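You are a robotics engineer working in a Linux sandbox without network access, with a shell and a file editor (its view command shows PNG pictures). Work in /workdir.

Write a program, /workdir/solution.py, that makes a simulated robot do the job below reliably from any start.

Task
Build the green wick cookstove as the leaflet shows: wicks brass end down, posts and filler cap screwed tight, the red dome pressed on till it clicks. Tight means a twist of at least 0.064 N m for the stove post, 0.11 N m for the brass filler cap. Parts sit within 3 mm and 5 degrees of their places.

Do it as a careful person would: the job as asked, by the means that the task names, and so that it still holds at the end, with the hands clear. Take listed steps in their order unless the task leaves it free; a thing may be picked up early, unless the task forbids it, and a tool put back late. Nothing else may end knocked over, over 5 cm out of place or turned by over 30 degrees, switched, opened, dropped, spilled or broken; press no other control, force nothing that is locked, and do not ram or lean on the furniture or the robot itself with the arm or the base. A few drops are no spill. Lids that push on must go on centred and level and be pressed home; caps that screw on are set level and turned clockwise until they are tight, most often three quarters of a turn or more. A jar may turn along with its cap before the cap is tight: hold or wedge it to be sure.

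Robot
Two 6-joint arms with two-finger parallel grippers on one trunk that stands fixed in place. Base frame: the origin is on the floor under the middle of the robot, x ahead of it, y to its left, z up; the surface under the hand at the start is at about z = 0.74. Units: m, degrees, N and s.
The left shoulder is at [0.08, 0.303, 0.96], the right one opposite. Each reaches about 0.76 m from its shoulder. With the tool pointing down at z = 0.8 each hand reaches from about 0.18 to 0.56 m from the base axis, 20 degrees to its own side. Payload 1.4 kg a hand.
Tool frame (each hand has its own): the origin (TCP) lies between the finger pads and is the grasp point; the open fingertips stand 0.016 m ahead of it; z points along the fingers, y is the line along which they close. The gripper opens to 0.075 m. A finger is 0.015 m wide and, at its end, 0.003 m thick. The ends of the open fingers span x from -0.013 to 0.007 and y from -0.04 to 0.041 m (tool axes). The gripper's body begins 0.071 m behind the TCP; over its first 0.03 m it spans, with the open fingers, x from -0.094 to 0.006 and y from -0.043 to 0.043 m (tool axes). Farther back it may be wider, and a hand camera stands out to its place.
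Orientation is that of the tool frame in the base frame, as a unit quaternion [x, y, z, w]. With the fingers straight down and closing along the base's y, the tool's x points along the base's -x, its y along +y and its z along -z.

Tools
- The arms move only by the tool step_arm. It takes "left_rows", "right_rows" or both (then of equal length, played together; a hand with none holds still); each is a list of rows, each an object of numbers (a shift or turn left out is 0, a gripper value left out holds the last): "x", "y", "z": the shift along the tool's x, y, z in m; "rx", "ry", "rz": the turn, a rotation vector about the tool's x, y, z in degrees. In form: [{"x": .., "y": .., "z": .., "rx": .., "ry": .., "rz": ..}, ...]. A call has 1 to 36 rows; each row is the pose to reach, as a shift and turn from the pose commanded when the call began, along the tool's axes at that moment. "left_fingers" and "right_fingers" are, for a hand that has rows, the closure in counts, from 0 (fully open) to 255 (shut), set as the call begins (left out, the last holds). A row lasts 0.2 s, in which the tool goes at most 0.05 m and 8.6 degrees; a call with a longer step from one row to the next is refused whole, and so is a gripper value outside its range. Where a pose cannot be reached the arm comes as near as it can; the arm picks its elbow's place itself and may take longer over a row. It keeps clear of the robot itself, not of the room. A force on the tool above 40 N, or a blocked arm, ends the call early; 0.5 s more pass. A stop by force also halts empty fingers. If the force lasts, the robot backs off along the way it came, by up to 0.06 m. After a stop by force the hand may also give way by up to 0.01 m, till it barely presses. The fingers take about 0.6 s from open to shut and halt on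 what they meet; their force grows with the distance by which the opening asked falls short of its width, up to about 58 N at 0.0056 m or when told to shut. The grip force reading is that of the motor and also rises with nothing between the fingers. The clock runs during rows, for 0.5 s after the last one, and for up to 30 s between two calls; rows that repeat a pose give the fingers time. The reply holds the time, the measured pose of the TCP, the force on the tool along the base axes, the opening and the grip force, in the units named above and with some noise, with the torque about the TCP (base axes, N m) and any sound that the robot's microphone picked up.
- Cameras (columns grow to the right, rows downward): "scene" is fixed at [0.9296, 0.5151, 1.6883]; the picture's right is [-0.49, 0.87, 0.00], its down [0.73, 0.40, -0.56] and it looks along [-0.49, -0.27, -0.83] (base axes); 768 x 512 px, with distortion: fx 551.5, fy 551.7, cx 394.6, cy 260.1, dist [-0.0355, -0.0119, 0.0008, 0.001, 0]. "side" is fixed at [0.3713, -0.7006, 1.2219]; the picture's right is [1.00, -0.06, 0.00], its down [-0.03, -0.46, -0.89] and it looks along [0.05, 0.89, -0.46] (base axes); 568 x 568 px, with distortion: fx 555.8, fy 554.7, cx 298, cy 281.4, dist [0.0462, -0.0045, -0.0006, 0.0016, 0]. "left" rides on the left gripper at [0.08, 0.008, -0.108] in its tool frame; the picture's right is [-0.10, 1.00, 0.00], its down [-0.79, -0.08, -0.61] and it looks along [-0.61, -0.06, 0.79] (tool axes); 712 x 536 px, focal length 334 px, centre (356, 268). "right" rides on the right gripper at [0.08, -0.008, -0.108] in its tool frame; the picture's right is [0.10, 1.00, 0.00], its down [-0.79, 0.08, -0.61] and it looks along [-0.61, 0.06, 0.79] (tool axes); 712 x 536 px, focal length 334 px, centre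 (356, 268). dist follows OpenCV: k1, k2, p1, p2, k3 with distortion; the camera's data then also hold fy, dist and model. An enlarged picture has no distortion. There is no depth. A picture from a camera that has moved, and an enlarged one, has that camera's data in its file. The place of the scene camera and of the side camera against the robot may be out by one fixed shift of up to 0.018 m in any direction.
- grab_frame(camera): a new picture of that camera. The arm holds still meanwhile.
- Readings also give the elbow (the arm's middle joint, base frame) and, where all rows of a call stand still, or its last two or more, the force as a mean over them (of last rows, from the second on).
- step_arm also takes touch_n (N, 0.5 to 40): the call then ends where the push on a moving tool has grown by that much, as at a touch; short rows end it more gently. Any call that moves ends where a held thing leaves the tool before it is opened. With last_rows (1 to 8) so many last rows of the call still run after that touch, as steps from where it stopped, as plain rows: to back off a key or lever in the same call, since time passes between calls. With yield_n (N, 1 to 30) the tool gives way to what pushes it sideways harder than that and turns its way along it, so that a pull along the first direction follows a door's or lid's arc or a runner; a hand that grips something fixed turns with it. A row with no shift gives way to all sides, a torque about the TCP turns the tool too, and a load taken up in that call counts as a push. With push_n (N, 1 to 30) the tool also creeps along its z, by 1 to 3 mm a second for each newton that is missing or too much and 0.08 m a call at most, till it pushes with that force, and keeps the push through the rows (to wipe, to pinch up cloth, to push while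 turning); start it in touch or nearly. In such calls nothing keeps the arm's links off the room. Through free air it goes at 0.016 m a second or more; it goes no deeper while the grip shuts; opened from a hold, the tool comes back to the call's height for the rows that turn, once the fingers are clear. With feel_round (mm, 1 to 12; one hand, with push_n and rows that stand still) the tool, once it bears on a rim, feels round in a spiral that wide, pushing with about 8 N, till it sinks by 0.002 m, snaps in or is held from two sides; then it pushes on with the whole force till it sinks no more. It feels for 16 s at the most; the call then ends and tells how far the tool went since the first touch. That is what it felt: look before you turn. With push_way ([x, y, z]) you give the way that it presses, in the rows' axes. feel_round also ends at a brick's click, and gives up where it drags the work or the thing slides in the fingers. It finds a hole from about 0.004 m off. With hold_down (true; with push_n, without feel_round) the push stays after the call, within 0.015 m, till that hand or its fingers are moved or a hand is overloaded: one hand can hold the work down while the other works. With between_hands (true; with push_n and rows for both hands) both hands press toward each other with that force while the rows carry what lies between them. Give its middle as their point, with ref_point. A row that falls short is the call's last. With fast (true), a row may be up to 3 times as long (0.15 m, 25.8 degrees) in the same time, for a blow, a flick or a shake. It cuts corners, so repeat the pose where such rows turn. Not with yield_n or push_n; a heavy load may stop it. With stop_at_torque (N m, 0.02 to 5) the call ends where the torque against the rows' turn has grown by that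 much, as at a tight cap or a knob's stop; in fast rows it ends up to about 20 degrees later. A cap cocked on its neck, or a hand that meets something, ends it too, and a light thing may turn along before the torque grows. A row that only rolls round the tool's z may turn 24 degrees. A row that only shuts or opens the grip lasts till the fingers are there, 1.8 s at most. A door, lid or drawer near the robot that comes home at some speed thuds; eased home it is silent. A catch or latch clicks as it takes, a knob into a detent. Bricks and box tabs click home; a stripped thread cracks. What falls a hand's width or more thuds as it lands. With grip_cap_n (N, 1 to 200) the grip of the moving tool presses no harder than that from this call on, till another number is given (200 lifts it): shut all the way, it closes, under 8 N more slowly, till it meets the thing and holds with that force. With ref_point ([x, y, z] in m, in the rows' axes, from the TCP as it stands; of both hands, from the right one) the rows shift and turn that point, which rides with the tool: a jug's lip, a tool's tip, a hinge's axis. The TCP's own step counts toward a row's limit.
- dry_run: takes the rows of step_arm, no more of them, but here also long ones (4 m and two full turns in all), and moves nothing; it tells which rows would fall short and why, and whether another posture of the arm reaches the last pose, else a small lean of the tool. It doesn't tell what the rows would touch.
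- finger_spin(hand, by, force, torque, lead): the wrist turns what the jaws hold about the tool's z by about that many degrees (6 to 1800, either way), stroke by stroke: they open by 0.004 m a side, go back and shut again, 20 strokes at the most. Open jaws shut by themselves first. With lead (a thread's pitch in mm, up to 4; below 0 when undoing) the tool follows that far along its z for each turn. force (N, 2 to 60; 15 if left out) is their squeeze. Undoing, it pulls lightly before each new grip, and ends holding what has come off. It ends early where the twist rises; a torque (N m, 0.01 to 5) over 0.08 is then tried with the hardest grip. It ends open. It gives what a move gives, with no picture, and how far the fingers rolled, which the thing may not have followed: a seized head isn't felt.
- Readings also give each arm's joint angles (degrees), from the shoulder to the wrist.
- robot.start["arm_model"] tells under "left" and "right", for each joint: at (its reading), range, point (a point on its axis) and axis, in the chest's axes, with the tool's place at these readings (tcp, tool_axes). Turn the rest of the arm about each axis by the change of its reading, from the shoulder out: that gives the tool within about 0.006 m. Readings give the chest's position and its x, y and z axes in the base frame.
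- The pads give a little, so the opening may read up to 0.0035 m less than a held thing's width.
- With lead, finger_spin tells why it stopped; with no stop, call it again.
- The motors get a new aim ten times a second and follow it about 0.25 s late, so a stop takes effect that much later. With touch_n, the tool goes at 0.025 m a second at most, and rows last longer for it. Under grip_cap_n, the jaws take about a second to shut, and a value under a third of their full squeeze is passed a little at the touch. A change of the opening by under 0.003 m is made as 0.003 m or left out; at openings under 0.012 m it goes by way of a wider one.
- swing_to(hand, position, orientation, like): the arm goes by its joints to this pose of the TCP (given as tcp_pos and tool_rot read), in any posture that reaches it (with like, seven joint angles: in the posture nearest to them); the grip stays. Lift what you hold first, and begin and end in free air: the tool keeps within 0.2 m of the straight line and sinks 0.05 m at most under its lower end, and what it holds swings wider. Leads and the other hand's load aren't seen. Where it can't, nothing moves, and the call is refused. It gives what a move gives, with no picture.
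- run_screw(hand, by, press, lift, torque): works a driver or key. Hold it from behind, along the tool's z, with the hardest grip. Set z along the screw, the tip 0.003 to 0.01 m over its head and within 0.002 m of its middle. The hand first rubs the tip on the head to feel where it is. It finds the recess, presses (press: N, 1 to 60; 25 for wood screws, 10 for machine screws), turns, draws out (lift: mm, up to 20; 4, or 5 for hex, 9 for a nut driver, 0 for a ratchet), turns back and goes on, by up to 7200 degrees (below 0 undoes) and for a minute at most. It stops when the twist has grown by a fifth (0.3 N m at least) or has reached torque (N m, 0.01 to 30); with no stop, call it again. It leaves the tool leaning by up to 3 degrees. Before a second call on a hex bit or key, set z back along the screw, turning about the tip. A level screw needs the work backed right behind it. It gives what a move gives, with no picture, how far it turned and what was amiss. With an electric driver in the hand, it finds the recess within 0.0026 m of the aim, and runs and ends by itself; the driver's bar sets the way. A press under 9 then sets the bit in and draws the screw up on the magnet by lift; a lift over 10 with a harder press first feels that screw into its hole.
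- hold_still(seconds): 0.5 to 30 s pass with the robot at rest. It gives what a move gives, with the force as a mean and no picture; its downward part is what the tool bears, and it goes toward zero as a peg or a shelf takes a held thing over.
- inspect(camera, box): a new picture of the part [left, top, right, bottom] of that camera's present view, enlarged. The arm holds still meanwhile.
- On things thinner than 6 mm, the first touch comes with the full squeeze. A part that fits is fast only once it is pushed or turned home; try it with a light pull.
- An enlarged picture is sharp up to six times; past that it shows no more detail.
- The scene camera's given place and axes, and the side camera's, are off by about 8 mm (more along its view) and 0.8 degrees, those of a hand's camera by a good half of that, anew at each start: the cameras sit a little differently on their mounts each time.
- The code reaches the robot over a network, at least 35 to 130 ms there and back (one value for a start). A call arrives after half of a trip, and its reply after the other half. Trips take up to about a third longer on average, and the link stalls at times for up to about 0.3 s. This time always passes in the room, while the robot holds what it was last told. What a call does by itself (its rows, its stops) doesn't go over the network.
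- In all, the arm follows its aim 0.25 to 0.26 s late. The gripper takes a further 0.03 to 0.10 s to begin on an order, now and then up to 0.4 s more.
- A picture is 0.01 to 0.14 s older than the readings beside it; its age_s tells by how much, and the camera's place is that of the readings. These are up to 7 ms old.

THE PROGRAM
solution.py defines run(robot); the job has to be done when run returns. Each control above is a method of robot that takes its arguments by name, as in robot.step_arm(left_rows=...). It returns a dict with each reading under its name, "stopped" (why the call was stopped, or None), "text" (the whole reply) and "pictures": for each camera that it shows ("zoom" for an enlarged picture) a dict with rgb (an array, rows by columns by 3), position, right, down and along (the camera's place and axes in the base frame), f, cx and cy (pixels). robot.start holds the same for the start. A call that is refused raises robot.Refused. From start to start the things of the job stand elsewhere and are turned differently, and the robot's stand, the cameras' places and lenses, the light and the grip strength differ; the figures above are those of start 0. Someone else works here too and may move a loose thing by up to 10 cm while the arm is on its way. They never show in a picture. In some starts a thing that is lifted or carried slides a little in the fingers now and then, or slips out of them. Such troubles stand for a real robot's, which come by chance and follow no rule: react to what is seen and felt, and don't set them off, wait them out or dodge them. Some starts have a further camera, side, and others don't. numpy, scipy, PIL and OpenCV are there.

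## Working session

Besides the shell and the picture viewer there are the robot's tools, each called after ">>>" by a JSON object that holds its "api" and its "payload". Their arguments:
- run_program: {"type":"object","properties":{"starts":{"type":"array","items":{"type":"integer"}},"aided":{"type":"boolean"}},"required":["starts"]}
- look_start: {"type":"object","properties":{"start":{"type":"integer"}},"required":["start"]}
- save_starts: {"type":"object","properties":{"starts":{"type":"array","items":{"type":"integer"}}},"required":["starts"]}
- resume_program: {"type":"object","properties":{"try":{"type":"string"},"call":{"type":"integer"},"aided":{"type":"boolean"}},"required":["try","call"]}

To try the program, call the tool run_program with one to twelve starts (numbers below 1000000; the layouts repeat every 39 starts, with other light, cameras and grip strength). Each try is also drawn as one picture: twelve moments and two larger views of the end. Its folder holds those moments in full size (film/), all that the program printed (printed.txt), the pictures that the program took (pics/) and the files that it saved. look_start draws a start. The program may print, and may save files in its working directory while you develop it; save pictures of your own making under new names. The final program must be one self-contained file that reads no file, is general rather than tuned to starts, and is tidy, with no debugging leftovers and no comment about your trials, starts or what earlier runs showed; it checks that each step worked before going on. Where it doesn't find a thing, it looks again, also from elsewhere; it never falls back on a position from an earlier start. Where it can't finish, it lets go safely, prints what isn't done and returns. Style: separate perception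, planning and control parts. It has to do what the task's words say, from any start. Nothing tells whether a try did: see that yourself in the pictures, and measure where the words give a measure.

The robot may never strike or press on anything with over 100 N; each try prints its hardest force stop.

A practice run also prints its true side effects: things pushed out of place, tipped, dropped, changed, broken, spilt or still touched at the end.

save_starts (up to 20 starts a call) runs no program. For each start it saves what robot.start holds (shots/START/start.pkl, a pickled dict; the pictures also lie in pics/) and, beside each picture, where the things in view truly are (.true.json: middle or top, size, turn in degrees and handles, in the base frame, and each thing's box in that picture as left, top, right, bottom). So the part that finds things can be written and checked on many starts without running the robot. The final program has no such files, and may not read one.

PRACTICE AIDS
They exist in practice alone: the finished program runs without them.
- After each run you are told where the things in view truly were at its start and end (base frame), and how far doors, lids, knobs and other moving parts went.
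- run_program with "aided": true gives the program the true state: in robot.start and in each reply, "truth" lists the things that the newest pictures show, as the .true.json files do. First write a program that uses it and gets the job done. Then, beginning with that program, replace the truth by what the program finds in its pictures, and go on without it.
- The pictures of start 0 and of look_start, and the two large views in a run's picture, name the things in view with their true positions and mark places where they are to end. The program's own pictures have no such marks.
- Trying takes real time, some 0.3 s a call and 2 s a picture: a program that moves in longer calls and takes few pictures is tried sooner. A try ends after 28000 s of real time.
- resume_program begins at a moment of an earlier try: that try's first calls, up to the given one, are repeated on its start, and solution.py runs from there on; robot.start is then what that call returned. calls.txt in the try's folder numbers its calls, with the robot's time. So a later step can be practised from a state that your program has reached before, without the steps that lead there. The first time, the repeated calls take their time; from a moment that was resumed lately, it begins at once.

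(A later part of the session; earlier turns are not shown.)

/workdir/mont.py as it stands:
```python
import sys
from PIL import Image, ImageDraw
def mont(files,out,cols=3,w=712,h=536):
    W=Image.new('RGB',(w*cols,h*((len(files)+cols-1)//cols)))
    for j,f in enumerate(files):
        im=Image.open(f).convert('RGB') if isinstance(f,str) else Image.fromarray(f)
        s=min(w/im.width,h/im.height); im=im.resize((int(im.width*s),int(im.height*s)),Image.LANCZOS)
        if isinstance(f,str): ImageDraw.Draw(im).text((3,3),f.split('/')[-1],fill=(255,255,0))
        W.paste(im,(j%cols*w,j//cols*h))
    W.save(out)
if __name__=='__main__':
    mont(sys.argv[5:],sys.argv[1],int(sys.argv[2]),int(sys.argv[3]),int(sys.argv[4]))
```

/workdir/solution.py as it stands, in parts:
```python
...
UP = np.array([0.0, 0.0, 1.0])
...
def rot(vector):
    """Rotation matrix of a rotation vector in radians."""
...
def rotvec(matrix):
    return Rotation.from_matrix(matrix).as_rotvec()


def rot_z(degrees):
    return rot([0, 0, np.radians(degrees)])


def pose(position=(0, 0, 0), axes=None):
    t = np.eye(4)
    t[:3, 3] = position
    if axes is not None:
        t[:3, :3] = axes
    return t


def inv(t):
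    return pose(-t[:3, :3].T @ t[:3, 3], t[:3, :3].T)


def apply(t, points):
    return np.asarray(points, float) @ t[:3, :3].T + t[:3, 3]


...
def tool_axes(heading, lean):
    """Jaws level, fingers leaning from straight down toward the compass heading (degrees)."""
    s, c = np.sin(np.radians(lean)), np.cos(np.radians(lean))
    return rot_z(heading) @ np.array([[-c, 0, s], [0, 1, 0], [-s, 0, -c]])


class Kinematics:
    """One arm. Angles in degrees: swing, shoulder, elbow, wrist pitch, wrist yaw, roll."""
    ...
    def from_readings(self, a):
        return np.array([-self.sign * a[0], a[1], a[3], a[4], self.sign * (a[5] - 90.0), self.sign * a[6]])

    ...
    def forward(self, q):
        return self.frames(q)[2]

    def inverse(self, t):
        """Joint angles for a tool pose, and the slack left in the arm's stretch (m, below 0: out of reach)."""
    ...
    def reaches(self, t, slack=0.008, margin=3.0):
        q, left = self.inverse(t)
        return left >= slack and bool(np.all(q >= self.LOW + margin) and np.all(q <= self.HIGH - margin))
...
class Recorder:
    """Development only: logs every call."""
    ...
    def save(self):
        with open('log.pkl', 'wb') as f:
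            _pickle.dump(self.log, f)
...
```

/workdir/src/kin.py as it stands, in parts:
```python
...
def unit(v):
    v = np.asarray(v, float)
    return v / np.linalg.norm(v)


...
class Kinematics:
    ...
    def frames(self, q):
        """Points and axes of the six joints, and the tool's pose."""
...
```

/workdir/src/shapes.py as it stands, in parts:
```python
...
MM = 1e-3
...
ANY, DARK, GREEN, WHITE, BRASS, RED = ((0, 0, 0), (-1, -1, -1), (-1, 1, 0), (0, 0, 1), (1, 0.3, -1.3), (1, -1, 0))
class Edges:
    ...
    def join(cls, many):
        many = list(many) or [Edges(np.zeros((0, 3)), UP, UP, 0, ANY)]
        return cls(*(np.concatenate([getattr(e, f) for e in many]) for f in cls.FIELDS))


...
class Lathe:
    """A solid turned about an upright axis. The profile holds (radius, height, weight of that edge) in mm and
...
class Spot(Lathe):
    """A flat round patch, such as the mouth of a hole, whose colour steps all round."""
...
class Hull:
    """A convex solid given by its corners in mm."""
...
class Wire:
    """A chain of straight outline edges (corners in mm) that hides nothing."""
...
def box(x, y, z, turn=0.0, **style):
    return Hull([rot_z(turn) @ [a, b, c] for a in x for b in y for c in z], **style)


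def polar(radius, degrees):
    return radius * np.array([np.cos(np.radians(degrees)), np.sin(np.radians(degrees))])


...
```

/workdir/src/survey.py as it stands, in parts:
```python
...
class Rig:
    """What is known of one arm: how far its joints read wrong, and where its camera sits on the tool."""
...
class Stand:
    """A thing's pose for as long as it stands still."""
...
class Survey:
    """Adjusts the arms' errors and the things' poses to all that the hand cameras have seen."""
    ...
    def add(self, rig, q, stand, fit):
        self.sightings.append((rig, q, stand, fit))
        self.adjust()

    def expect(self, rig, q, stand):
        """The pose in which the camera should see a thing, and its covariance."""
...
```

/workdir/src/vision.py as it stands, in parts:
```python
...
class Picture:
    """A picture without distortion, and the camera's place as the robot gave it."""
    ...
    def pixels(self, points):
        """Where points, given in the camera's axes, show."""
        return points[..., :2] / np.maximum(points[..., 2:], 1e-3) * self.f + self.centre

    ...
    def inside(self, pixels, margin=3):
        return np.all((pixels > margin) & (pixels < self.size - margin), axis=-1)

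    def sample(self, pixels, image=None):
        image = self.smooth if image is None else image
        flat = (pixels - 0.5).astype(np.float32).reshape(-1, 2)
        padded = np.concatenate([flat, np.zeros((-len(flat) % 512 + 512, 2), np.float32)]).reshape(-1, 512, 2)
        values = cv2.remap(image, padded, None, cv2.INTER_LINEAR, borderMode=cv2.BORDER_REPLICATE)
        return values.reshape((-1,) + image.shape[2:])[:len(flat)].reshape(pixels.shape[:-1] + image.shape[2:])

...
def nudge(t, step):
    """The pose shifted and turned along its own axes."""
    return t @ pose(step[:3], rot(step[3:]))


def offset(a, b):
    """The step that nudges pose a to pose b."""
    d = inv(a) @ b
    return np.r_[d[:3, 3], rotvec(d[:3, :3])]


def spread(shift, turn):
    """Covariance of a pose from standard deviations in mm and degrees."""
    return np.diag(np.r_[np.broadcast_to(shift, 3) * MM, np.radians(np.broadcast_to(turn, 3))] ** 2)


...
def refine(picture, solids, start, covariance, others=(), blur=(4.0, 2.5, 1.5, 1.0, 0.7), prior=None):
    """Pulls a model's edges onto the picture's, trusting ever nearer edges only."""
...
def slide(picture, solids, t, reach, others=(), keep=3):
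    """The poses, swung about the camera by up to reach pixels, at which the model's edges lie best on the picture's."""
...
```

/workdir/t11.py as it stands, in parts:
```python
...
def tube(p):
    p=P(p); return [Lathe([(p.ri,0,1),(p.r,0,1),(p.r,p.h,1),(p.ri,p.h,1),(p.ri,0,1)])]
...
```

```bash
cd /workdir
cat > build.py <<'E'
import sys,re,os
CORE=[n for n in 'head kin shapes parts vision survey finding room planning arm eyes work job'.split() if os.path.exists(f'src/{n}.py')]
def build(extra=(),core=CORE):
    imports=[]; body=[]; head=''
    for n in list(core)+list(extra):
        s=open(f'src/{n}.py').read()
        if n=='head': head=s; continue
        keep=[]
        for l in s.split('\n'):
            if re.match(r'from \w+ import \*',l): continue
            if re.match(r'(import |from \S+ import )',l):
                if l not in imports: imports.append(l)
                continue
            keep.append(l)
        body.append('\n'.join(keep).strip('\n'))
    imports.sort(key=lambda l:(l.startswith('from'),l))
    return head+'\n'.join(imports)+'\n\n\n'+'\n\n\n'.join(body)+'\n'
if __name__=='__main__':
    open('solution.py','w').write(build(sys.argv[1:])); os.system('python -m py_compile solution.py && wc -l solution.py')
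E
cat > src/parts.py <<'E'
from shapes import *

TABLE = 0.74
TUBES = [polar(36.76, 22.5 + 45 * k) for k in range(8)]
STUDS = [polar(87.9, a) for a in (-30, 90, 210)]
PEG, NECK = polar(92.5, 30), polar(92.5, -90)
WICK_HOLES = [(36.0 * x, 40.0 * y) for y in (-0.5, 0.5) for x in (-1.5, -0.5, 0.5, 1.5)]
POST_HOLES = [(46.0 * x, 0.0) for x in (-1, 0, 1)]


def bulk(radius, low, high, at=(0, 0), bore=-1e3, half=(0, 0), turn=0.0):
    """An upright room-taker in mm: a rounded box, a rod or a tube."""
    return np.r_[np.array([at[0], at[1], half[0], half[1], bore, radius, low, high]) * MM, np.radians(turn)]


class Model:
    """How a thing looks and what room it takes. Its origin is the middle of its foot."""

    def __init__(self, name, solids, bulks):
        self.name, self.solids, self.bulks = name, solids, np.array(bulks)
        self.height = self.bulks[:, 7].max()


def tank_model():
    solids = [Lathe([(0, 0, 0), (112.1, 0, -0.3), (114.1, 6.8, -0.5), (114.1, 9.4, -0.5), (112.2, 9.5, 0), (112.2, 47.6, -1),
                     (108.6, 54.7, -1), (99.4, 56.3, -1), (0, 56.3, 0)], GREEN),
              Lathe([(0, 91.4, 0), (64, 91.4, 1), (64, 100.9, 1), (60.7, 100.9, 1), (60.7, 95, 0.5), (25.8, 95, 0.3),
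                     (25.8, 98.7, 0.3), (21.8, 104, 1), (0, 104, 0)]),
              Lathe([(0, 56, 0), (42, 56, 0), (42, 91.4, 0), (0, 91.4, 0)], sides=0),
              Lathe([(0, 55.3, 0), (5.85, 55.3, 1), (5.85, 63.3, -1), (4.85, 64.3, -1), (0, 64.3, 0)], WHITE, PEG),
              Lathe([(0, 55.3, 0), (10.2, 55.3, 0.5), (10.2, 66.5, -1), (9.5, 67.2, -1), (0, 67.2, 0)], BRASS, NECK),
              Spot(8.2, 67.2, (-1, 0, 1), NECK)]
    for at in TUBES:
        solids += [Lathe([(0, 95, 0), (5.96, 95, 0.7), (5.96, 100.9, 1), (0, 100.9, 0)], BRASS, at), Spot(3.9, 100.9, DARK, at)]
    solids += [Lathe([(0, 55.3, 0), (2.45, 55.3, 1), (2.45, 66, -1), (1.45, 67, -1), (0, 67, 0)], WHITE, at) for at in STUDS]
    bulks = [bulk(113, 0, 56), bulk(43, 56, 95), bulk(64, 91, 101), bulk(24, 95, 104), bulk(6, 56, 64.5, PEG), bulk(10.2, 56, 67.2, NECK),
             bulk(4, 70, 80, polar(85, 135), half=(45, 0), turn=135), bulk(4, 58, 92, polar(135, 135), half=(4, 13), turn=135)]
    return Model('tank', solids, bulks + [bulk(2.5, 56, 67, at) for at in STUDS])


def block_model(name, width, height, holes, bore):
    return Model(name, [box((-75, 75), (-width / 2, width / 2), (0, height), crease=1.0)] + [Spot(bore, height, ANY, at, 0.5) for at in holes],
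                 [bulk(0, 0, height, half=(75, width / 2))])


def tube_model(name, radius, height, step=ANY):
    bore = radius - 0.5
    return Model(name, [Lathe([(bore, 0, 1), (radius, 0, 1), (radius, height, 1), (bore, height, 1), (bore, 0, 1)], step)],
                 [bulk(radius + 0.4, 0, height, bore=bore - 0.4)])


TANK = tank_model()
WICK_BLOCK = block_model('wick block', 84, 35.8, WICK_HOLES, 4.45)
POST_BLOCK = block_model('post block', 62, 35, POST_HOLES, 7.8)
WICK = Model('wick', [Lathe([(0, 0, 0), (2.6, 0, -1), (3.66, 2, -1), (3.66, 39.7, 0.5), (0, 39.7, 0)], BRASS),
                      Lathe([(0, 39.7, 0), (3.9, 39.7, 0), (3.9, 67.7, -1), (3.07, 70, 1), (0, 70, 0)], WHITE)], [bulk(4, 0, 70)])
POST = Model('post', [Lathe([(0, 0, 0), (7, 0, 1), (7, 142, 1), (0, 142, 0)], DARK),
                      Lathe([(0, 142, 0), (3.5, 142, 0.5), (3.5, 151.5, -1), (1.5, 156, 1), (0, 156, 0)])], [bulk(7, 0, 142), bulk(3.5, 142, 156)])
INNER = tube_model('inner sleeve', 28.7, 65)
OUTER = tube_model('outer sleeve', 46.2, 80)
SHIELD = tube_model('heat shield', 59.4, 95, GREEN)
SPREADER = Model('flame spreader', [Lathe([(0, 8, 0), (31, 8, 1), (31, 9.5, 1), (6.9, 9.5, 0.5), (6.9, 25.9, 1), (4.9, 28, 1), (0, 28, 0)])],
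                 [bulk(31, 0, 9.5), bulk(7, 9.5, 28)])
CAP = Model('filler cap', [Lathe([(0, 0, 0), (12.5, 0, 1), (12.5, 14, -1), (11.5, 15, 1), (0, 15, 0)], BRASS)], [bulk(12.5, 0, 15)])
DOME = Model('red dome', [Lathe([(0, 0, 0), (9, 0, 1), (9, 12, -1), (6.5, 17.5, -1), (3, 19.6, -1), (0, 20, 0)], RED)], [bulk(9, 0, 20)])


def hand_solids(width):
    """Generous bodies of the gripper's parts that hide things from its camera, in the tool's axes."""
    solids = [box((-94, 6), (-50, 50), (-101, -66))]
    knee = [(8, -1, -13), (8, 8, -13), (-28, -1, -13), (-28, 5, -13)]
    for corners in ([(8, -1, 18), (8, 3, 18), (-7, -1, 18), (-7, 3, 18)], [(8, -1, -66), (8, 34, -66), (-80, -1, -66), (-80, 20, -66)]):
        solids += [Hull([(x, side * (y + width / MM / 2), z) for x, y, z in corners + knee]) for side in (1, -1)]
    return solids


def finger_outlines(width):
    lines = [([(7, 1.38, 15), (7, 6.56, -13.3), (7, 15.6, -35)], (0, 1, 0)),
             ([(6, 0, 16), (-5.25, 0, 16), (-15.3, 0, 6), (-35.7, 0, -25)], (0, -1, 0)),
             ([(7, 0.2, 13.2), (7, 2, 13.2)], (0, 0, 1))]
    return [Wire([(x, side * (y + width / MM / 2), z) for x, y, z in corners], np.multiply(out, (1, side, 1)), DARK)
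            for corners, out in lines for side in (1, -1)]
E
cat > src/arm.py <<'E'
from survey import *


def blend(a, b, share):
    return pose(a[:3, 3] + share * (b[:3, 3] - a[:3, 3]), a[:3, :3] @ rot(share * rotvec(a[:3, :3].T @ b[:3, :3])))


def raised(t, height):
    return pose(height * UP) @ t


class Arm:
    """Moves one arm. Poses are where the tool truly is, as far as the rig is known."""
    OPEN = 0.075

    def __init__(self, robot, side):
        self.robot, self.side, self.kin = robot, side, Kinematics(side)
        self.take(robot.start)
        self.command = self.read
        self.rig = Rig(self.kin, inv(self.read) @ Picture(robot.start['pictures'][side]).given)

    def take(self, reply):
        value = lambda name: reply[f'{self.side}_{name}']
        self.read = pose(value('tcp_pos'), self.kin.forward(self.kin.from_readings(value('joint angles')))[:3, :3])
        self.q = self.kin.inverse(self.read)[0]
        self.width, self.force, self.torque = value('grip_width'), np.array(value('wrist_force')), np.array(value('ft_torque'))
        self.stopped, self.text = reply.get('stopped'), reply.get('text', '')

    @property
    def tool(self):
        return self.rig.tool(self.q)

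    def as_read(self, t):
        """The pose that the readings give when the tool truly is at t."""
        return self.kin.forward(self.kin.inverse(t)[0] - np.degrees(self.rig.zeros))

    def play(self, commands, opening=None, **options):
        """One call that takes the tool through these commanded poses."""
        steps = [offset(self.command, t) * [1, 1, 1, *np.degrees([1, 1, 1])] for t in commands]
        options[f'{self.side}_rows'] = [dict(zip(('x', 'y', 'z', 'rx', 'ry', 'rz'), map(float, step))) for step in steps]
        if opening is not None:
            options[f'{self.side}_fingers'] = int(round(255 * (1 - min(opening, self.OPEN) / self.OPEN)))
        self.take(self.robot.step_arm(**options))
        diverted = self.stopped or 'out of reach' in self.text or 'push_n' in options
        self.command = self.read if diverted else commands[-1]
        return not self.stopped

    def follow(self, commands, pace=0.04, swing=7.0, rest=0, opening=None, **options):
        """Goes through commanded poses in rows of at most that many metres and degrees."""
        rows, last = [], self.command
        for t in commands:
            step = offset(last, t)
            n = int(np.ceil(max(np.linalg.norm(step[:3]) / pace, np.degrees(np.linalg.norm(step[3:])) / swing, 1e-6)))
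            rows += [blend(last, t, (k + 1) / n) for k in range(n)]
            last = t
        rows += [last] * rest
        return all(self.play(rows[k:k + 36], opening, **options) for k in range(0, len(rows), 36))

    def go(self, *targets, **options):
        return self.follow([self.as_read(t) for t in targets], **options)

    def grip(self, opening, force=200.0, rest=3):
        self.play([self.command] * rest, opening, grip_cap_n=force)

    def picture(self, box=None):
        """The hand camera's picture, or that part of it enlarged, and the joint angles it was taken at."""
        if box is None:
            picture = Picture(self.robot.grab_frame(camera=self.side)['pictures'][self.side])
        else:
            picture = Picture(self.robot.inspect(camera=self.side, box=[int(v) for v in box])['pictures']['zoom'])
        return picture, self.q
E
cat > src/exp3.py <<'E'
np.set_printoptions(precision=2, suppress=True, linewidth=200)
U = np.r_[[1e3] * 3, [57.3] * 3]
CAM = np.array([0.08, 0.0, -0.108])
def look_pose(target, heading, lean, dist, up=18):
    ax = tool_axes(heading, lean)
    a = np.radians(37.6 - up)
    ray = ax @ [-np.sin(a), 0, np.cos(a)]
    return pose(np.asarray(target) - dist * ray - ax @ CAM, ax)
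def az(A, p):
    d = np.asarray(p) - A.kin.base
    return np.degrees(np.arctan2(d[1], d[0]))
def see(A, sv, st, model=TANK, reach=45):
    p, q = A.picture()
    t, cov = sv.expect(A.rig, q, st)
    oth = [(hand_solids(A.width), inv(A.rig.mount))]
    f = max((refine(p, model.solids, s, spread(15, 4), oth, blur=(6, 4, 3, 2, 1.5, 1, .7)) for s in slide(p, model.solids, t, reach, oth, keep=2)), key=lambda f: f.score)
    print('see', round(f.score, 2), offset(t, f.pose) * U)
    if f.score > .55: sv.add(A.rig, q, st, f)
    return p
def extra(A):
    return [l for l in A.text.split('\n') if not l.startswith(('left_', 'right_', 'chest', 'clock', 'left joints', 'right joints'))]
def rep(A, tag, t=None):
    print(tag, 'stop', A.stopped, 'w %.1f' % (A.width * 1e3), 'F', A.force, 'T', A.torque, '' if t is None else np.r_[A.tool[:3, 3] - t[:3, 3], rotvec(A.tool[:3, :3] @ t[:3, :3].T)] * U, extra(A))
def calibrate(robot, L, R):
    th = {t['name']: t for t in robot.start['truth']}
    c = np.array(th['green stove tank']['centre']); c[2] = TABLE
    st = Stand(pose(c, rot_z(th['green stove tank']['yaw'])), spread([10, 10, 1], [.01, .01, 3]))
    sv = Survey([L.rig, R.rig])
    R.go(pose(R.tool[:3, 3] + [0, 0, .05], tool_axes(0, 20)), pose([0.30, -0.42, 1.08], tool_axes(-25, 35)))
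    rng = np.random.default_rng(1); k = 0; tank = c + [0, 0, .05]
    while k < 7:
        t = look_pose(tank, az(L, tank) + rng.uniform(-90, 90), rng.uniform(-5, 55), rng.uniform(.17, .36), rng.uniform(14, 26))
        if not L.kin.reaches(t, 0.003) or t[2, 3] < 0.90 or apply(t, CAM)[2] < .93 or t[1, 3] < -0.03: continue
        L.go(t, rest=1); p = see(L, sv, st); k += 1
        if k in (2, 5):
            f = refine(p, finger_outlines(L.width), inv(L.rig.mount), spread(5, .4), blur=(8, 6, 4, 2.5, 1.5, 1, .7))
            print('fingers', f.score, offset(inv(L.rig.given_mount), f.pose) * U, offset(inv(L.rig.given_mount), inv(L.rig.mount)) * U)
            L.rig.mount_sightings = [f]
    return sv, st
E
cat > src/exp3a.py <<'E'
def run(robot):
    robot = Recorder(robot)
    try:
        L, R = Arm(robot, 'left'), Arm(robot, 'right')
        sv, st = calibrate(robot, L, R)
        T = st.pose.copy(); neck = apply(T, np.r_[NECK, 56] * MM); c = T[:3, 3]
        h0 = az(L, neck) - 30
        g = pose(neck + [0, 0, .017], tool_axes(h0, 10)); g = nudge(g, np.array([0, 0, 0, 0, 0, 0.]))
        print('reach', L.kin.inverse(g))
        L.go(raised(g, .15), raised(g, .06), opening=.04); see(L, sv, st, reach=15)
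        T = st.pose.copy(); neck = apply(T, np.r_[NECK, 56] * MM); c = T[:3, 3]
        g = pose(neck + [0, 0, .018], tool_axes(h0, 10))
        L.go(g, pace=.01); rep(L, 'down', g)
        L.grip(0, rest=5); rep(L, 'shut', g); L.picture()
        about = lambda a: pose(c) @ pose(axes=rot_z(a)) @ pose(-c)
        for a in (10, 20, 30, 45):
            t = about(a) @ g; L.go(about(a - 5) @ g, t, pace=.01, rest=2); rep(L, 'turn %d' % a, t)
        robot.grab_frame(camera='scene')
        for d in (.02, .04, .06):
            t2 = pose([d * .7, d * .7, 0]) @ t if False else pose([-d * .2, -d, 0]) @ t
            L.go(t2, pace=.01, rest=2); rep(L, 'drag %.2f' % d, t2)
        L.picture()
        L.grip(.04); L.go(raised(t2, .1)); rep(L, 'off')
        for k in range(3):
            t3 = pose(np.random.default_rng(k).uniform(-.01, .01, 3)) @ raised(t2, .1)
            L.go(t3); rep(L, 'step', t3)
            for i in range(5):
                e = L.tool[:3, 3] - t3[:3, 3]
                L.follow([pose(-e) @ L.command]); rep(L, '  fix', t3)
    finally:
        robot.save()
E
python build.py devrec exp3 exp3a
```

```text
791 solution.py
```

>>> {"api": "run_program", "payload": {"starts": [0], "aided": true}}

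```text
start 0: the program ran to its end; ended at 61 s after 49 calls; force stops 0; side effects: none; picture: runs/007_start0/film.png
truly, at the start (base frame, m): green stove tank middle [0.509, 0.112, 0.792], turned -79.0 degrees; stove wick middle [0.33, 0.43, 0.783], turned -95.0 degrees; stove wick middle [0.327, 0.395, 0.783], turned -95.0 degrees; stove wick middle [0.324, 0.359, 0.783], turned -95.0 degrees; stove wick middle [0.32, 0.323, 0.783], turned -95.0 degrees; stove wick middle [0.37, 0.427, 0.783], turned -95.0 degrees; stove wick middle [0.367, 0.391, 0.783], turned -95.0 degrees; stove wick middle [0.364, 0.355, 0.783], turned -95.0 degrees; stove wick middle [0.36, 0.319, 0.783], turned -95.0 degrees; inner burner sleeve middle [0.35, 0.645, 0.772], turned -65.0 degrees; outer burner sleeve middle [0.496, 0.637, 0.78], turned 54.0 degrees; green heat shield middle [0.583, 0.427, 0.787], turned -147.0 degrees; flame spreader middle [0.315, 0.193, 0.754], turned -15.0 degrees; black pot ring middle [0.633, -0.182, 0.752], turned -89.0 degrees; stove post middle [0.316, -0.103, 0.826], turned -85.0 degrees; stove post middle [0.32, -0.147, 0.826], turned -85.0 degrees
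truly, at the end (base frame, m): green stove tank middle [0.51, 0.061, 0.792], turned -41.0 degrees; stove wick middle [0.33, 0.43, 0.783], turned -95.0 degrees; stove wick middle [0.327, 0.395, 0.783], turned -95.0 degrees; stove wick middle [0.324, 0.359, 0.783], turned -95.0 degrees; stove wick middle [0.32, 0.323, 0.783], turned -95.0 degrees; stove wick middle [0.37, 0.427, 0.783], turned -95.0 degrees; stove wick middle [0.367, 0.391, 0.783], turned -95.0 degrees; stove wick middle [0.364, 0.355, 0.783], turned -95.0 degrees; stove wick middle [0.36, 0.319, 0.783], turned -95.0 degrees; inner burner sleeve middle [0.35, 0.645, 0.772], turned -65.0 degrees; outer burner sleeve middle [0.496, 0.637, 0.78], turned 54.0 degrees; green heat shield middle [0.583, 0.427, 0.787], turned -147.0 degrees; flame spreader middle [0.315, 0.193, 0.754], turned -15.0 degrees; black pot ring middle [0.633, -0.182, 0.752], turned -89.0 degrees; stove post middle [0.316, -0.103, 0.826], turned -85.0 degrees; stove post middle [0.32, -0.147, 0.826], turned -85.0 degrees
9.6 F [ 0.2 -0.1 -0.9] T [ 0.01 -0.01  0.  ] [-5.13  3.59 -4.13  0.49  0.73  0.2 ] ['left hand out of reach, approached as far as the arm can: row 1 (row 1: joint 4 at its end (1 is at the shoulder); short by 0.006 m and 0.0 degrees)']
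  fix stop None w 39.6 F [ 1.3 -0.8 -0.5] T [0.01 0.05 0.02] [-4.01  3.29 -3.3   0.2   0.47  0.08] ['left hand out of reach, approached as far as the arm can: row 1 (row 1: joint 4 at its end (1 is at the shoulder); short by 0.007 m and 0.0 degrees)']
  fix stop None w 39.6 F [ 0.6 -0.6 -0.6] T [ 0.03 -0.03 -0.02] [-3.61  2.49 -2.28  0.01  0.23 -0.02] ['left hand out of reach, approached as far as the arm can: row 1 (row 1: joint 4 at its end (1 is at the shoulder); short by 0.005 m and 0.0 degrees)']
  fix stop None w 39.6 F [-0.2 -0.1  0.9] T [-0.01  0.02  0.  ] [-0.82  0.29  1.08 -0.68 -0.63 -0.02] ['left hand out of reach, approached as far as the arm can: row 1 (row 1: joint 4 at its end (1 is at the shoulder); short by 0.004 m and 0.0 degrees)']
  fix stop None w 39.6 F [-1.5  0.2 -0.3] T [ 0.04 -0.02 -0.02] [-0.83  0.59 -0.09 -0.55 -0.47 -0.02] []
step stop None w 39.6 F [ 0.9 -0.7  0.5] T [ 0.01  0.02 -0.04] [-11.73  10.09  -6.31   0.37   0.75  -0.41] []
  fix stop None w 39.6 F [ 1.3 -0.9  0.1] T [0.04 0.05 0.  ] [-11.53  10.18  -7.92   0.44   0.83  -0.41] ['left hand out of reach, approached as far as the arm can: row 1 (row 1: joint 4 at its end (1 is at the shoulder); short by 0.017 m and 0.0 degrees)']
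  fix stop None w 39.6 F [ 1.3 -0.6  0.8] T [-0.03  0.01  0.03] [-11.05   8.28  -7.07   0.06   0.32  -0.11] ['left hand out of reach, approached as far as the arm can: row 1 (row 1: joint 4 at its end (1 is at the shoulder); short by 0.016 m and 0.0 degrees)']
  fix stop None w 39.6 F [ 1.2 -0.8 -0.7] T [ 0.03 -0.01 -0.04] [-10.75   8.48  -6.98   0.06   0.32  -0.11] ['left hand out of reach, approached as far as the arm can: row 1 (row 1: joint 4 at its end (1 is at the shoulder); short by 0.015 m and 0.0 degrees)']
  fix stop None w 39.6 F [ 1.6 -1.2 -0.6] T [0.03 0.02 0.01] [-9.75  7.28 -6.25 -0.27  0.08 -0.12] ['left hand out of reach, approached as far as the arm can: row 1 (row 1: joint 4 at its end (1 is at the shoulder); short by 0.014 m and 0.0 degrees)']
  fix stop None w 39.6 F [-1.1  0.1  0.3] T [-0.02 -0.01 -0.01] [-7.96  6.49 -4.03 -0.52 -0.37 -0.01] ['left hand out of reach, approached as far as the arm can: row 1 (row 1: joint 4 at its end (1 is at the shoulder); short by 0.013 m and 0.0 degrees)']
```

```bash
cd /workdir; head -24 runs/007_start0/printed.txt | cut -c1-260; P=runs/007_start0/pics; ls $P | grep png | tr '\n' ' '
```

```text
see 0.72 [-14.44  -5.23  -3.31  -1.54   1.03   3.83]
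see 0.73 [ 6.64 -2.39  0.75  0.36 -1.18  0.39]
fingers 0.9348028790091899 [ 6.18  0.05 -3.23 -0.18 -0.   -0.37] [ 4.38  0.35 -2.45  0.12  0.05 -0.09]
see 0.8 [ 0.35 -0.53  1.67 -0.19  0.27  0.1 ]
see 0.76 [ 0.1  -1.33 -0.97 -0.18  0.09 -0.25]
see 0.73 [ 0.75 -1.87  0.68 -0.11 -0.   -0.37]
fingers 0.9095024816186822 [ 6.15  0.   -3.19 -0.17 -0.09 -0.41] [ 5.85  0.12 -3.1  -0.24 -0.02 -0.19]
see 0.79 [ 1.45 -0.91  0.13 -0.13 -0.04 -0.2 ]
see 0.72 [ 0.82 -0.01  0.75  0.07 -0.22  0.2 ]
reach (array([-30.8 ,  39.82,  88.58,  42.84,  -4.83, -28.67]), np.float64(0.1061108876744109))
see 0.79 [ 0.66 -0.38 -0.45 -0.07 -0.09 -0.01]
down stop None w 39.6 F [-2.1 -1.1  4.1] T [-0.03 -0.19 -0.04] [-6.09 -0.93  3.26 -0.13  1.03  0.02] []
shut stop None w 20.4 F [-1.3 -0.6  3.4] T [-0.06  0.01  0.  ] [-1.06  0.48  2.51  0.1   0.15  0.01] []
turn 10 stop None w 20.8 F [-3.9  3.1  3. ] T [-0.03 -0.14 -0.22] [-4.14  6.71  2.81  1.66  0.8  -1.64] []
turn 20 stop None w 20.8 F [-4.4  2.9  5.8] T [-0.12 -0.4  -0.27] [-3.31  5.14  2.63  1.29  0.6  -2.23] []
turn 30 stop None w 20.8 F [-2.2  2.8  3.8] T [-0.02 -0.15 -0.4 ] [-2.21  4.39  2.73  1.07  0.3  -2.58] []
turn 45 stop None w 20.8 F [0.4 0.3 5.8] T [ 0.1   0.01 -0.4 ] [-2.47  4.03  2.83  0.88  0.14 -3.19] []
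drag 0.02 stop None w 20.8 F [-1.3  5.2  3. ] T [-0.41  0.08  0.07] [-0.69  8.01  3.32  1.52  0.23 -0.37] []
drag 0.04 stop None w 20.8 F [-0.5  5.9  4.3] T [-0.42  0.07  0.2 ] [ 0.36  9.87  3.12  1.94 -0.09  0.23] []
drag 0.06 stop None w 20.8 F [-1.1  6.4  5. ] T [-0.35  0.04  0.16] [ 0.54 10.43  3.31  2.19 -0.14  0.18] []
off stop None w 39.6 F [ 0.3  0.7 -0.5] T [-0.01 -0.01  0.  ]  []
step stop None w 39.6 F [ 1.  -0.1  1. ] T [ 0.03 -0.01 -0.02] [-10.01   9.87  -5.04   0.62   0.06  -0.22] []
  fix stop None w 39.6 F [ 0.1  0.8 -0.1] T [ 0.01 -0.03  0.01] [-7.61  7.57 -4.19  0.05 -0.64 -0.21] ['left hand out of reach, approached as far as the arm can: row 1 (row 1: joint 4 at its end (1 is at the shoulder); short by 0.014 m and 0.0 degrees)']
  fix stop None w 39.6 F [-1.   0.4  0.6] T [ 0.   -0.05 -0.01] [-6.71  6.27 -3.27 -0.26 -0.89 -0.33] ['left hand out of reach, approached as far as the arm can: row 1 (row 1: joint 4 at its end (1 is at the shoulder); short by 0.011 m and 0.0 degrees)']
000_left.png 000_right.png 000_scene.png 000_side.png 004_left.png 006_left.png 009_left.png 011_left.png 014_left.png 016_left.png 018_left.png 021_left.png 024_left.png 030_scene.png 034_left.png 
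```

```bash
cd /workdir
cat > t14.py <<'E'
from dv import *
def steps(run,s='left'):
    log=pickle.load(open(run+'/log.pkl','rb')); st=pickle.load(open('shots/%d/start.pkl'%(int(run.split('start')[1])%39),'rb')); K=Kinematics(s)
    rd=lambda r:pose(r[s+'_tcp_pos'],K.forward(K.from_readings(r[s+'_joint angles']))[:3,:3])
    cmd=rd(st); out=[]
    for name,kw,r,p in log:
        if name=='step_arm' and s+'_rows' in kw:
            w=kw[s+'_rows'][-1]; cmd=cmd@pose([w['x'],w['y'],w['z']],rot(np.radians([w['rx'],w['ry'],w['rz']])))
            if r['stopped'] or 'out of reach' in r['text']: cmd=rd(r); break
            q=K.inverse(rd(r))[0]; P,A,T=K.frames(q)
            tau=np.cross(A,T[:3,3]-P)@r[s+'_wrist_force']+A@r[s+'_ft_torque']
            out.append((q-K.inverse(cmd)[0],tau,r))
    return out
if __name__=='__main__':
    o=steps('runs/007_start0'); E=np.array([x[0] for x in o]); T=np.array([x[1] for x in o])
    for e,t in zip(E,T): print(e.round(2),t.round(2))
    for j in range(6): a=np.polyfit(np.radians(E[:,j]),T[:,j],1); print(j,a,np.std(np.polyval(a,np.radians(E[:,j]))-T[:,j]))
E
python t14.py
```

```text
[ 0.05 -0.02 -0.18  0.58  0.08  0.1 ] [0.14 0.26 0.58 0.43 0.1  0.02]
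[-0.05 -0.15  0.16  0.06 -0.38 -0.18] [-0.25 -0.16 -0.35 -0.19 -0.08  0.03]
[-0.1  -0.27  0.36 -0.27  0.31  0.07] [ 0.01  0.57  0.76  0.48 -0.06 -0.06]
[-0.08 -0.36  0.32 -0.31  0.41  0.37] [-0.08 -0.19 -0.12 -0.02 -0.01 -0.04]
[ 0.07 -0.72  1.03 -0.93 -0.16 -0.53] [ 0.03  0.31  0.66  0.49 -0.15 -0.12]
[-0.04 -0.82  1.39 -0.97  0.16  0.08] [-0.12  0.24  0.52  0.48 -0.02 -0.07]
[ 0.06  0.26 -0.2   0.44 -0.51  0.53] [ 0.16 -0.36 -0.67 -0.35  0.11  0.03]
[-0.21 -0.47  0.25  0.11  0.4   0.37] [ 0.21 -0.09  0.06  0.14  0.08 -0.03]
[-0.27 -0.57  0.17  1.19 -0.59  0.38] [-0.86 -1.59 -0.65  0.17 -0.25  0.05]
[-0.02 -0.31 -0.09  0.58  0.01  0.03] [-0.48 -1.23 -0.5   0.2  -0.22  0.07]
[ 0.01 -0.33 -0.06  2.03  0.72 -1.78] [ 0.06 -0.62  0.89  1.11  0.15 -0.19]
[-0.05 -0.32 -0.03  1.6   0.4  -2.28] [-0.22 -2.03  0.03  0.95  0.12 -0.27]
[-0.05 -0.38  0.07  1.12  0.3  -2.61] [ 0.12 -1.28  0.06  0.72  0.21 -0.47]
[-0.09 -0.68  0.62  0.49  0.15 -3.17] [-0.18 -2.59 -1.37  0.07  0.1  -0.44]
[ 0.31 -0.41  0.01  1.4   0.99 -0.84] [ 1.76 -0.97  0.27  0.85  0.22 -0.08]
[ 0.38 -0.51  0.26  1.32  1.56 -0.38] [ 2.36 -1.65 -0.14  0.81  0.39  0.01]
[ 0.34 -0.44  0.09  1.58  1.74 -0.43] [ 2.29 -1.88 -0.13  1.06  0.44 -0.06]
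[-0.08 -0.87  1.26 -0.16  1.13 -0.21] [-0.16 -1.15  0.07  0.86  0.1  -0.1 ]
[-0.12 -2.4   4.73 -2.6   0.44 -0.27] [ 0.36  0.23  0.14  0.04  0.12 -0.03]
[-0.02 -1.41  2.96 -1.13  0.41 -0.27] [ 0.26 -0.51 -0.35 -0.19  0.12 -0.03]
0 [259.9298   0.2552] 0.37883814214616174
1 [-11.2888  -0.8449] 0.8796516445974271
2 [ 0.9657 -0.0235] 0.5391017245412573
3 [12.4998  0.3378] 0.3605328563509179
4 [13.0071 -0.0122] 0.10429998791989523
5 [ 7.3684 -0.0189] 0.05396563407149914
```

```bash
cd /workdir; python - <<'E'
from dv import *
log=pickle.load(open('runs/007_start0/log.pkl','rb'))
print([r['left_joint angles'][3] for n,k,r,p in log if n=='step_arm'][-18:])
for i in range(0,39,3):
    st=pickle.load(open(f'shots/{i}/start.pkl','rb')); d=st['pictures']['scene']; print(i,np.round(d['position'],2),np.round(d['along'],2),round(d['f']),d['rgb'].shape,np.round(st['left_tcp_pos'],2),np.round(st['right_tcp_pos'],2))
mont([f'shots/{i}/pics/000_scene.png' for i in (3,8,10,14,16,20,21,22,31)],'v/a.png',3,640,427)
E
```

```text
[17.6, 16.3, 15.5, 15.4, 14.8, 14.7, 15.5, 15.8, 16.6, 16.8, 16.3, 15.3, 18.0, 18.3, 21.5, 21.5, 19.9, 18.4]
0 [0.93 0.52 1.69] [-0.49 -0.27 -0.83] 552 (512, 768, 3) [0.3  0.34 1.03] [ 0.27 -0.01  0.98]
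3 [ 0.78 -0.47  1.59] [-0.26  0.57 -0.78] 563 (512, 768, 3) [0.19 0.52 1.01] [ 0.27 -0.02  0.98]
6 [0.53 1.01 1.42] [-0.03 -0.77 -0.64] 549 (512, 768, 3) [0.3  0.34 0.98] [ 0.27 -0.01  0.98]
9 [0.35 0.66 1.64] [ 0.18 -0.52 -0.83] 550 (512, 768, 3) [0.26 0.46 0.98] [ 0.3  -0.14  0.98]
12 [0.28 0.74 1.59] [ 0.29 -0.55 -0.78] 626 (512, 768, 3) [0.23 0.5  0.98] [ 0.26 -0.07  0.98]
15 [-0.29  0.86  1.8 ] [ 0.56 -0.44 -0.7 ] 673 (512, 768, 3) [0.32 0.38 0.98] [ 0.27 -0.02  0.98]
18 [-0.01  0.83  1.44] [ 0.54 -0.57 -0.62] 673 (512, 768, 3) [0.31 0.24 1.02] [ 0.29 -0.4   0.98]
21 [ 0.05 -0.3   1.68] [ 0.44  0.47 -0.76] 626 (512, 768, 3) [0.22 0.5  1.01] [ 0.29 -0.42  0.98]
24 [0.34 0.67 1.62] [ 0.14 -0.53 -0.83] 567 (512, 768, 3) [0.24 0.48 1.03] [ 0.28 -0.43  0.98]
27 [ 0.66 -0.37  1.69] [-0.1   0.5  -0.86] 514 (512, 768, 3) [0.27 0.37 0.98] [0.27 0.02 0.98]
30 [0.02 1.13 1.63] [ 0.3  -0.71 -0.64] 673 (512, 768, 3) [0.33 0.22 1.01] [ 0.26 -0.08  0.98]
33 [0.62 0.83 1.48] [-0.19 -0.67 -0.72] 530 (512, 768, 3) [0.23 0.49 1.01] [ 0.26 -0.07  0.98]
36 [0.6  0.81 1.37] [-0.19 -0.78 -0.59] 585 (512, 768, 3) [0.3  0.15 1.02] [ 0.32 -0.11  0.98]
```

View /workdir/v/a.png

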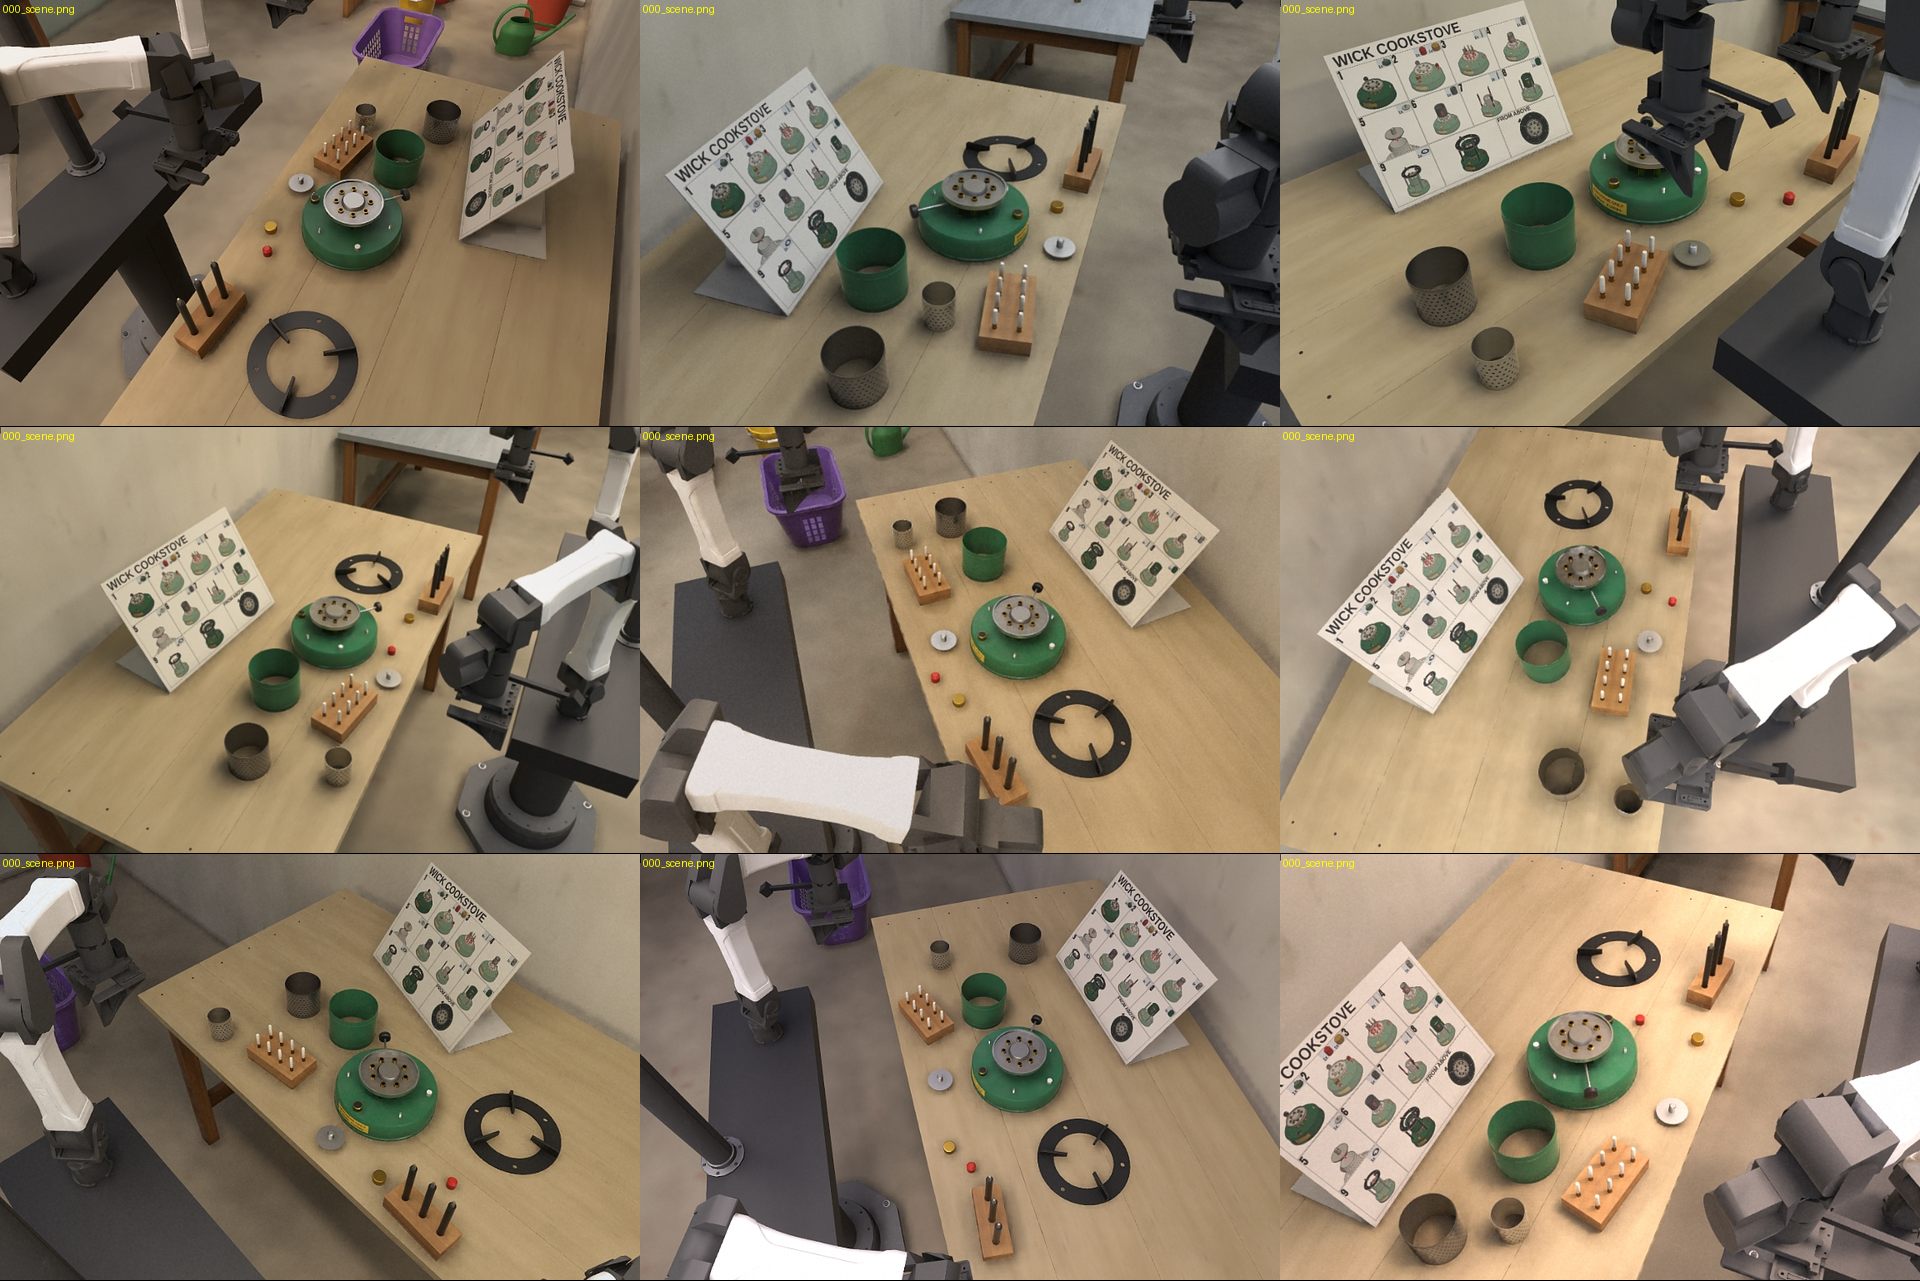

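```bash
cd /workdir; cat > t15.py <<'E'
from dv import *
from parts import *
def truth(i):
    d=json.load(open(f'shots/{i}/pics/000_scene.true.json')); d=d if isinstance(d,list) else d['things']
    for c in ('side','left','right'):
        e=json.load(open(f'shots/{i}/pics/000_{c}.true.json')); e=e if isinstance(e,list) else e['things']
        d+=[t for t in e if not any(u['centre']==t['centre'] for u in d)]
    T={}
    for t in d: T.setdefault(t['name'],[]).append(pose([*t['centre'][:2],.74],rot_z(t['yaw'])))
    o={k:T[n][0] for k,n in dict(tank='green stove tank',inner='inner burner sleeve',outer='outer burner sleeve',shield='green heat shield',spreader='flame spreader',ring='black pot ring').items() if n in T}
    w=T['stove wick']; o['wicks']=pose(np.mean([x[:3,3] for x in w],0),w[0][:3,:3]); o['nw']=len(w)
    o['posts']=T.get('stove post',[])
    return o
def circ(r,z,n=16): a=np.arange(n)*2*np.pi/n; return np.c_[r*np.cos(a),r*np.sin(a),0*a+z]*MM
if __name__=='__main__':
    S={}; cams={}
    for i in range(39):
        st=pickle.load(open(f'shots/{i}/start.pkl','rb')); p=Picture(st['pictures']['scene']); o=truth(i)
        t=inv(p.given)@o['tank']; f=max((refine(p,TANK.solids,s,spread(15,1),blur=(3,2,1.5,1,.7)) for s in slide(p,TANK.solids,t,25,keep=2)),key=lambda f:f.score)
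        C=pose(axes=rot(np.cross(unit(t[:3,3]),unit(f.pose[:3,3]))))@inv(p.given); cams[i]=inv(C)
        X,Y=np.meshgrid(np.arange(.42,.75,.01),np.arange(-.2,.5,.01)); u=p.pixels(apply(C,np.stack([X,Y,0*X+.74],-1))); tab=np.median(p.sample(u)[p.inside(u)],0)
        def col(T,P):
            c=np.log((p.sample(p.pixels(apply(C@T,P)))+8)/(tab+8)); return np.c_[c.mean(1),c[:,0]-c[:,1],c[:,2]-c[:,1]]
        A=dict(green=col(o['tank'],circ(100,45)),tray=col(o['tank'],circ(50,98)),shield=col(o['shield'],circ(59,47)),inner=col(o['inner'],circ(28,35)),outer=col(o['outer'],circ(46,40)),spreader=col(o['spreader'],circ(20,9)),
               wood=col(o['wicks'],np.array([(x,y,30) for x in(-66,-36,0,36,66) for y in(-32,0,32)])*MM),table=col(o['spreader'],circ(42,0)))
        if 'ring' in o: A['ring']=col(o['ring'],circ(85,3))
        for k,v in A.items(): S.setdefault(k,[]).append(v)
        if i%6==0: print(i,round(f.score,2),tab,o['nw'],len(o['posts']))
    pickle.dump(cams,open('v/scenecams.pkl','wb'))
    for k,v in S.items():
        m=np.array([np.median(x,0) for x in v]); a=np.concatenate(v); print(k,len(v),'med range',m.min(0).round(2),m.max(0).round(2),'pts 10/90',np.percentile(a,10,0).round(2),np.percentile(a,90,0).round(2))
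E
python t15.py; P=runs/007_start0/pics; python mont.py v/a.png 2 712 536 $P/021_left.png $P/014_left.png
```

```text
0 0.79 [165.2274 155.2082 121.3498] 8 2
6 0.8 [153.5671 136.1716 106.463 ] 8 2
12 0.83 [162.9052 140.7361 103.2875] 8 2
18 0.79 [130.2299 115.4831  79.1021] 8 2
24 0.77 [158.0285 137.2401  98.32  ] 8 2
30 0.67 [103.8636  96.0496  68.1993] 8 2
36 0.81 [151.6871 127.5516  92.8968] 8 2
green 39 med range [-0.49 -0.76 -0.11] [ 0.01 -0.02  0.1 ] pts 10/90 [-0.55 -0.72 -0.11] [ 0.14 -0.05  0.19]
tray 39 med range [-0.39 -0.16  0.01] [0.65 0.27 0.31] pts 10/90 [-0.25 -0.14  0.09] [0.53 0.08 0.26]
shield 39 med range [-0.97 -0.67 -0.17] [-0.09  0.03 -0.  ] pts 10/90 [-1.04 -0.68 -0.16] [-0.11 -0.1  -0.01]
inner 39 med range [-0.65 -0.07 -0.05] [0.36 0.36 0.08] pts 10/90 [-0.74 -0.05 -0.05] [0.2  0.18 0.09]
outer 39 med range [-0.98 -0.09  0.01] [0.35 0.35 0.13] pts 10/90 [-1.07 -0.06 -0.01] [-0.01  0.16  0.11]
spreader 39 med range [-0.69 -0.19 -0.13] [0.68 0.3  0.36] pts 10/90 [ 0.11 -0.16  0.13] [0.65 0.16 0.27]
wood 39 med range [-0.23  0.05 -0.21] [ 0.51  0.56 -0.  ] pts 10/90 [-0.18  0.03 -0.19] [0.36 0.27 0.05]
table 39 med range [-0.39 -0.06 -0.05] [0.72 0.39 0.19] pts 10/90 [-0.   -0.06 -0.03] [0.49 0.22 0.12]
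ring 39 med range [-1.19 -0.15  0.16] [0.41 0.25 0.31] pts 10/90 [-1.13 -0.13  0.14] [-0.22  0.07  0.26]
```

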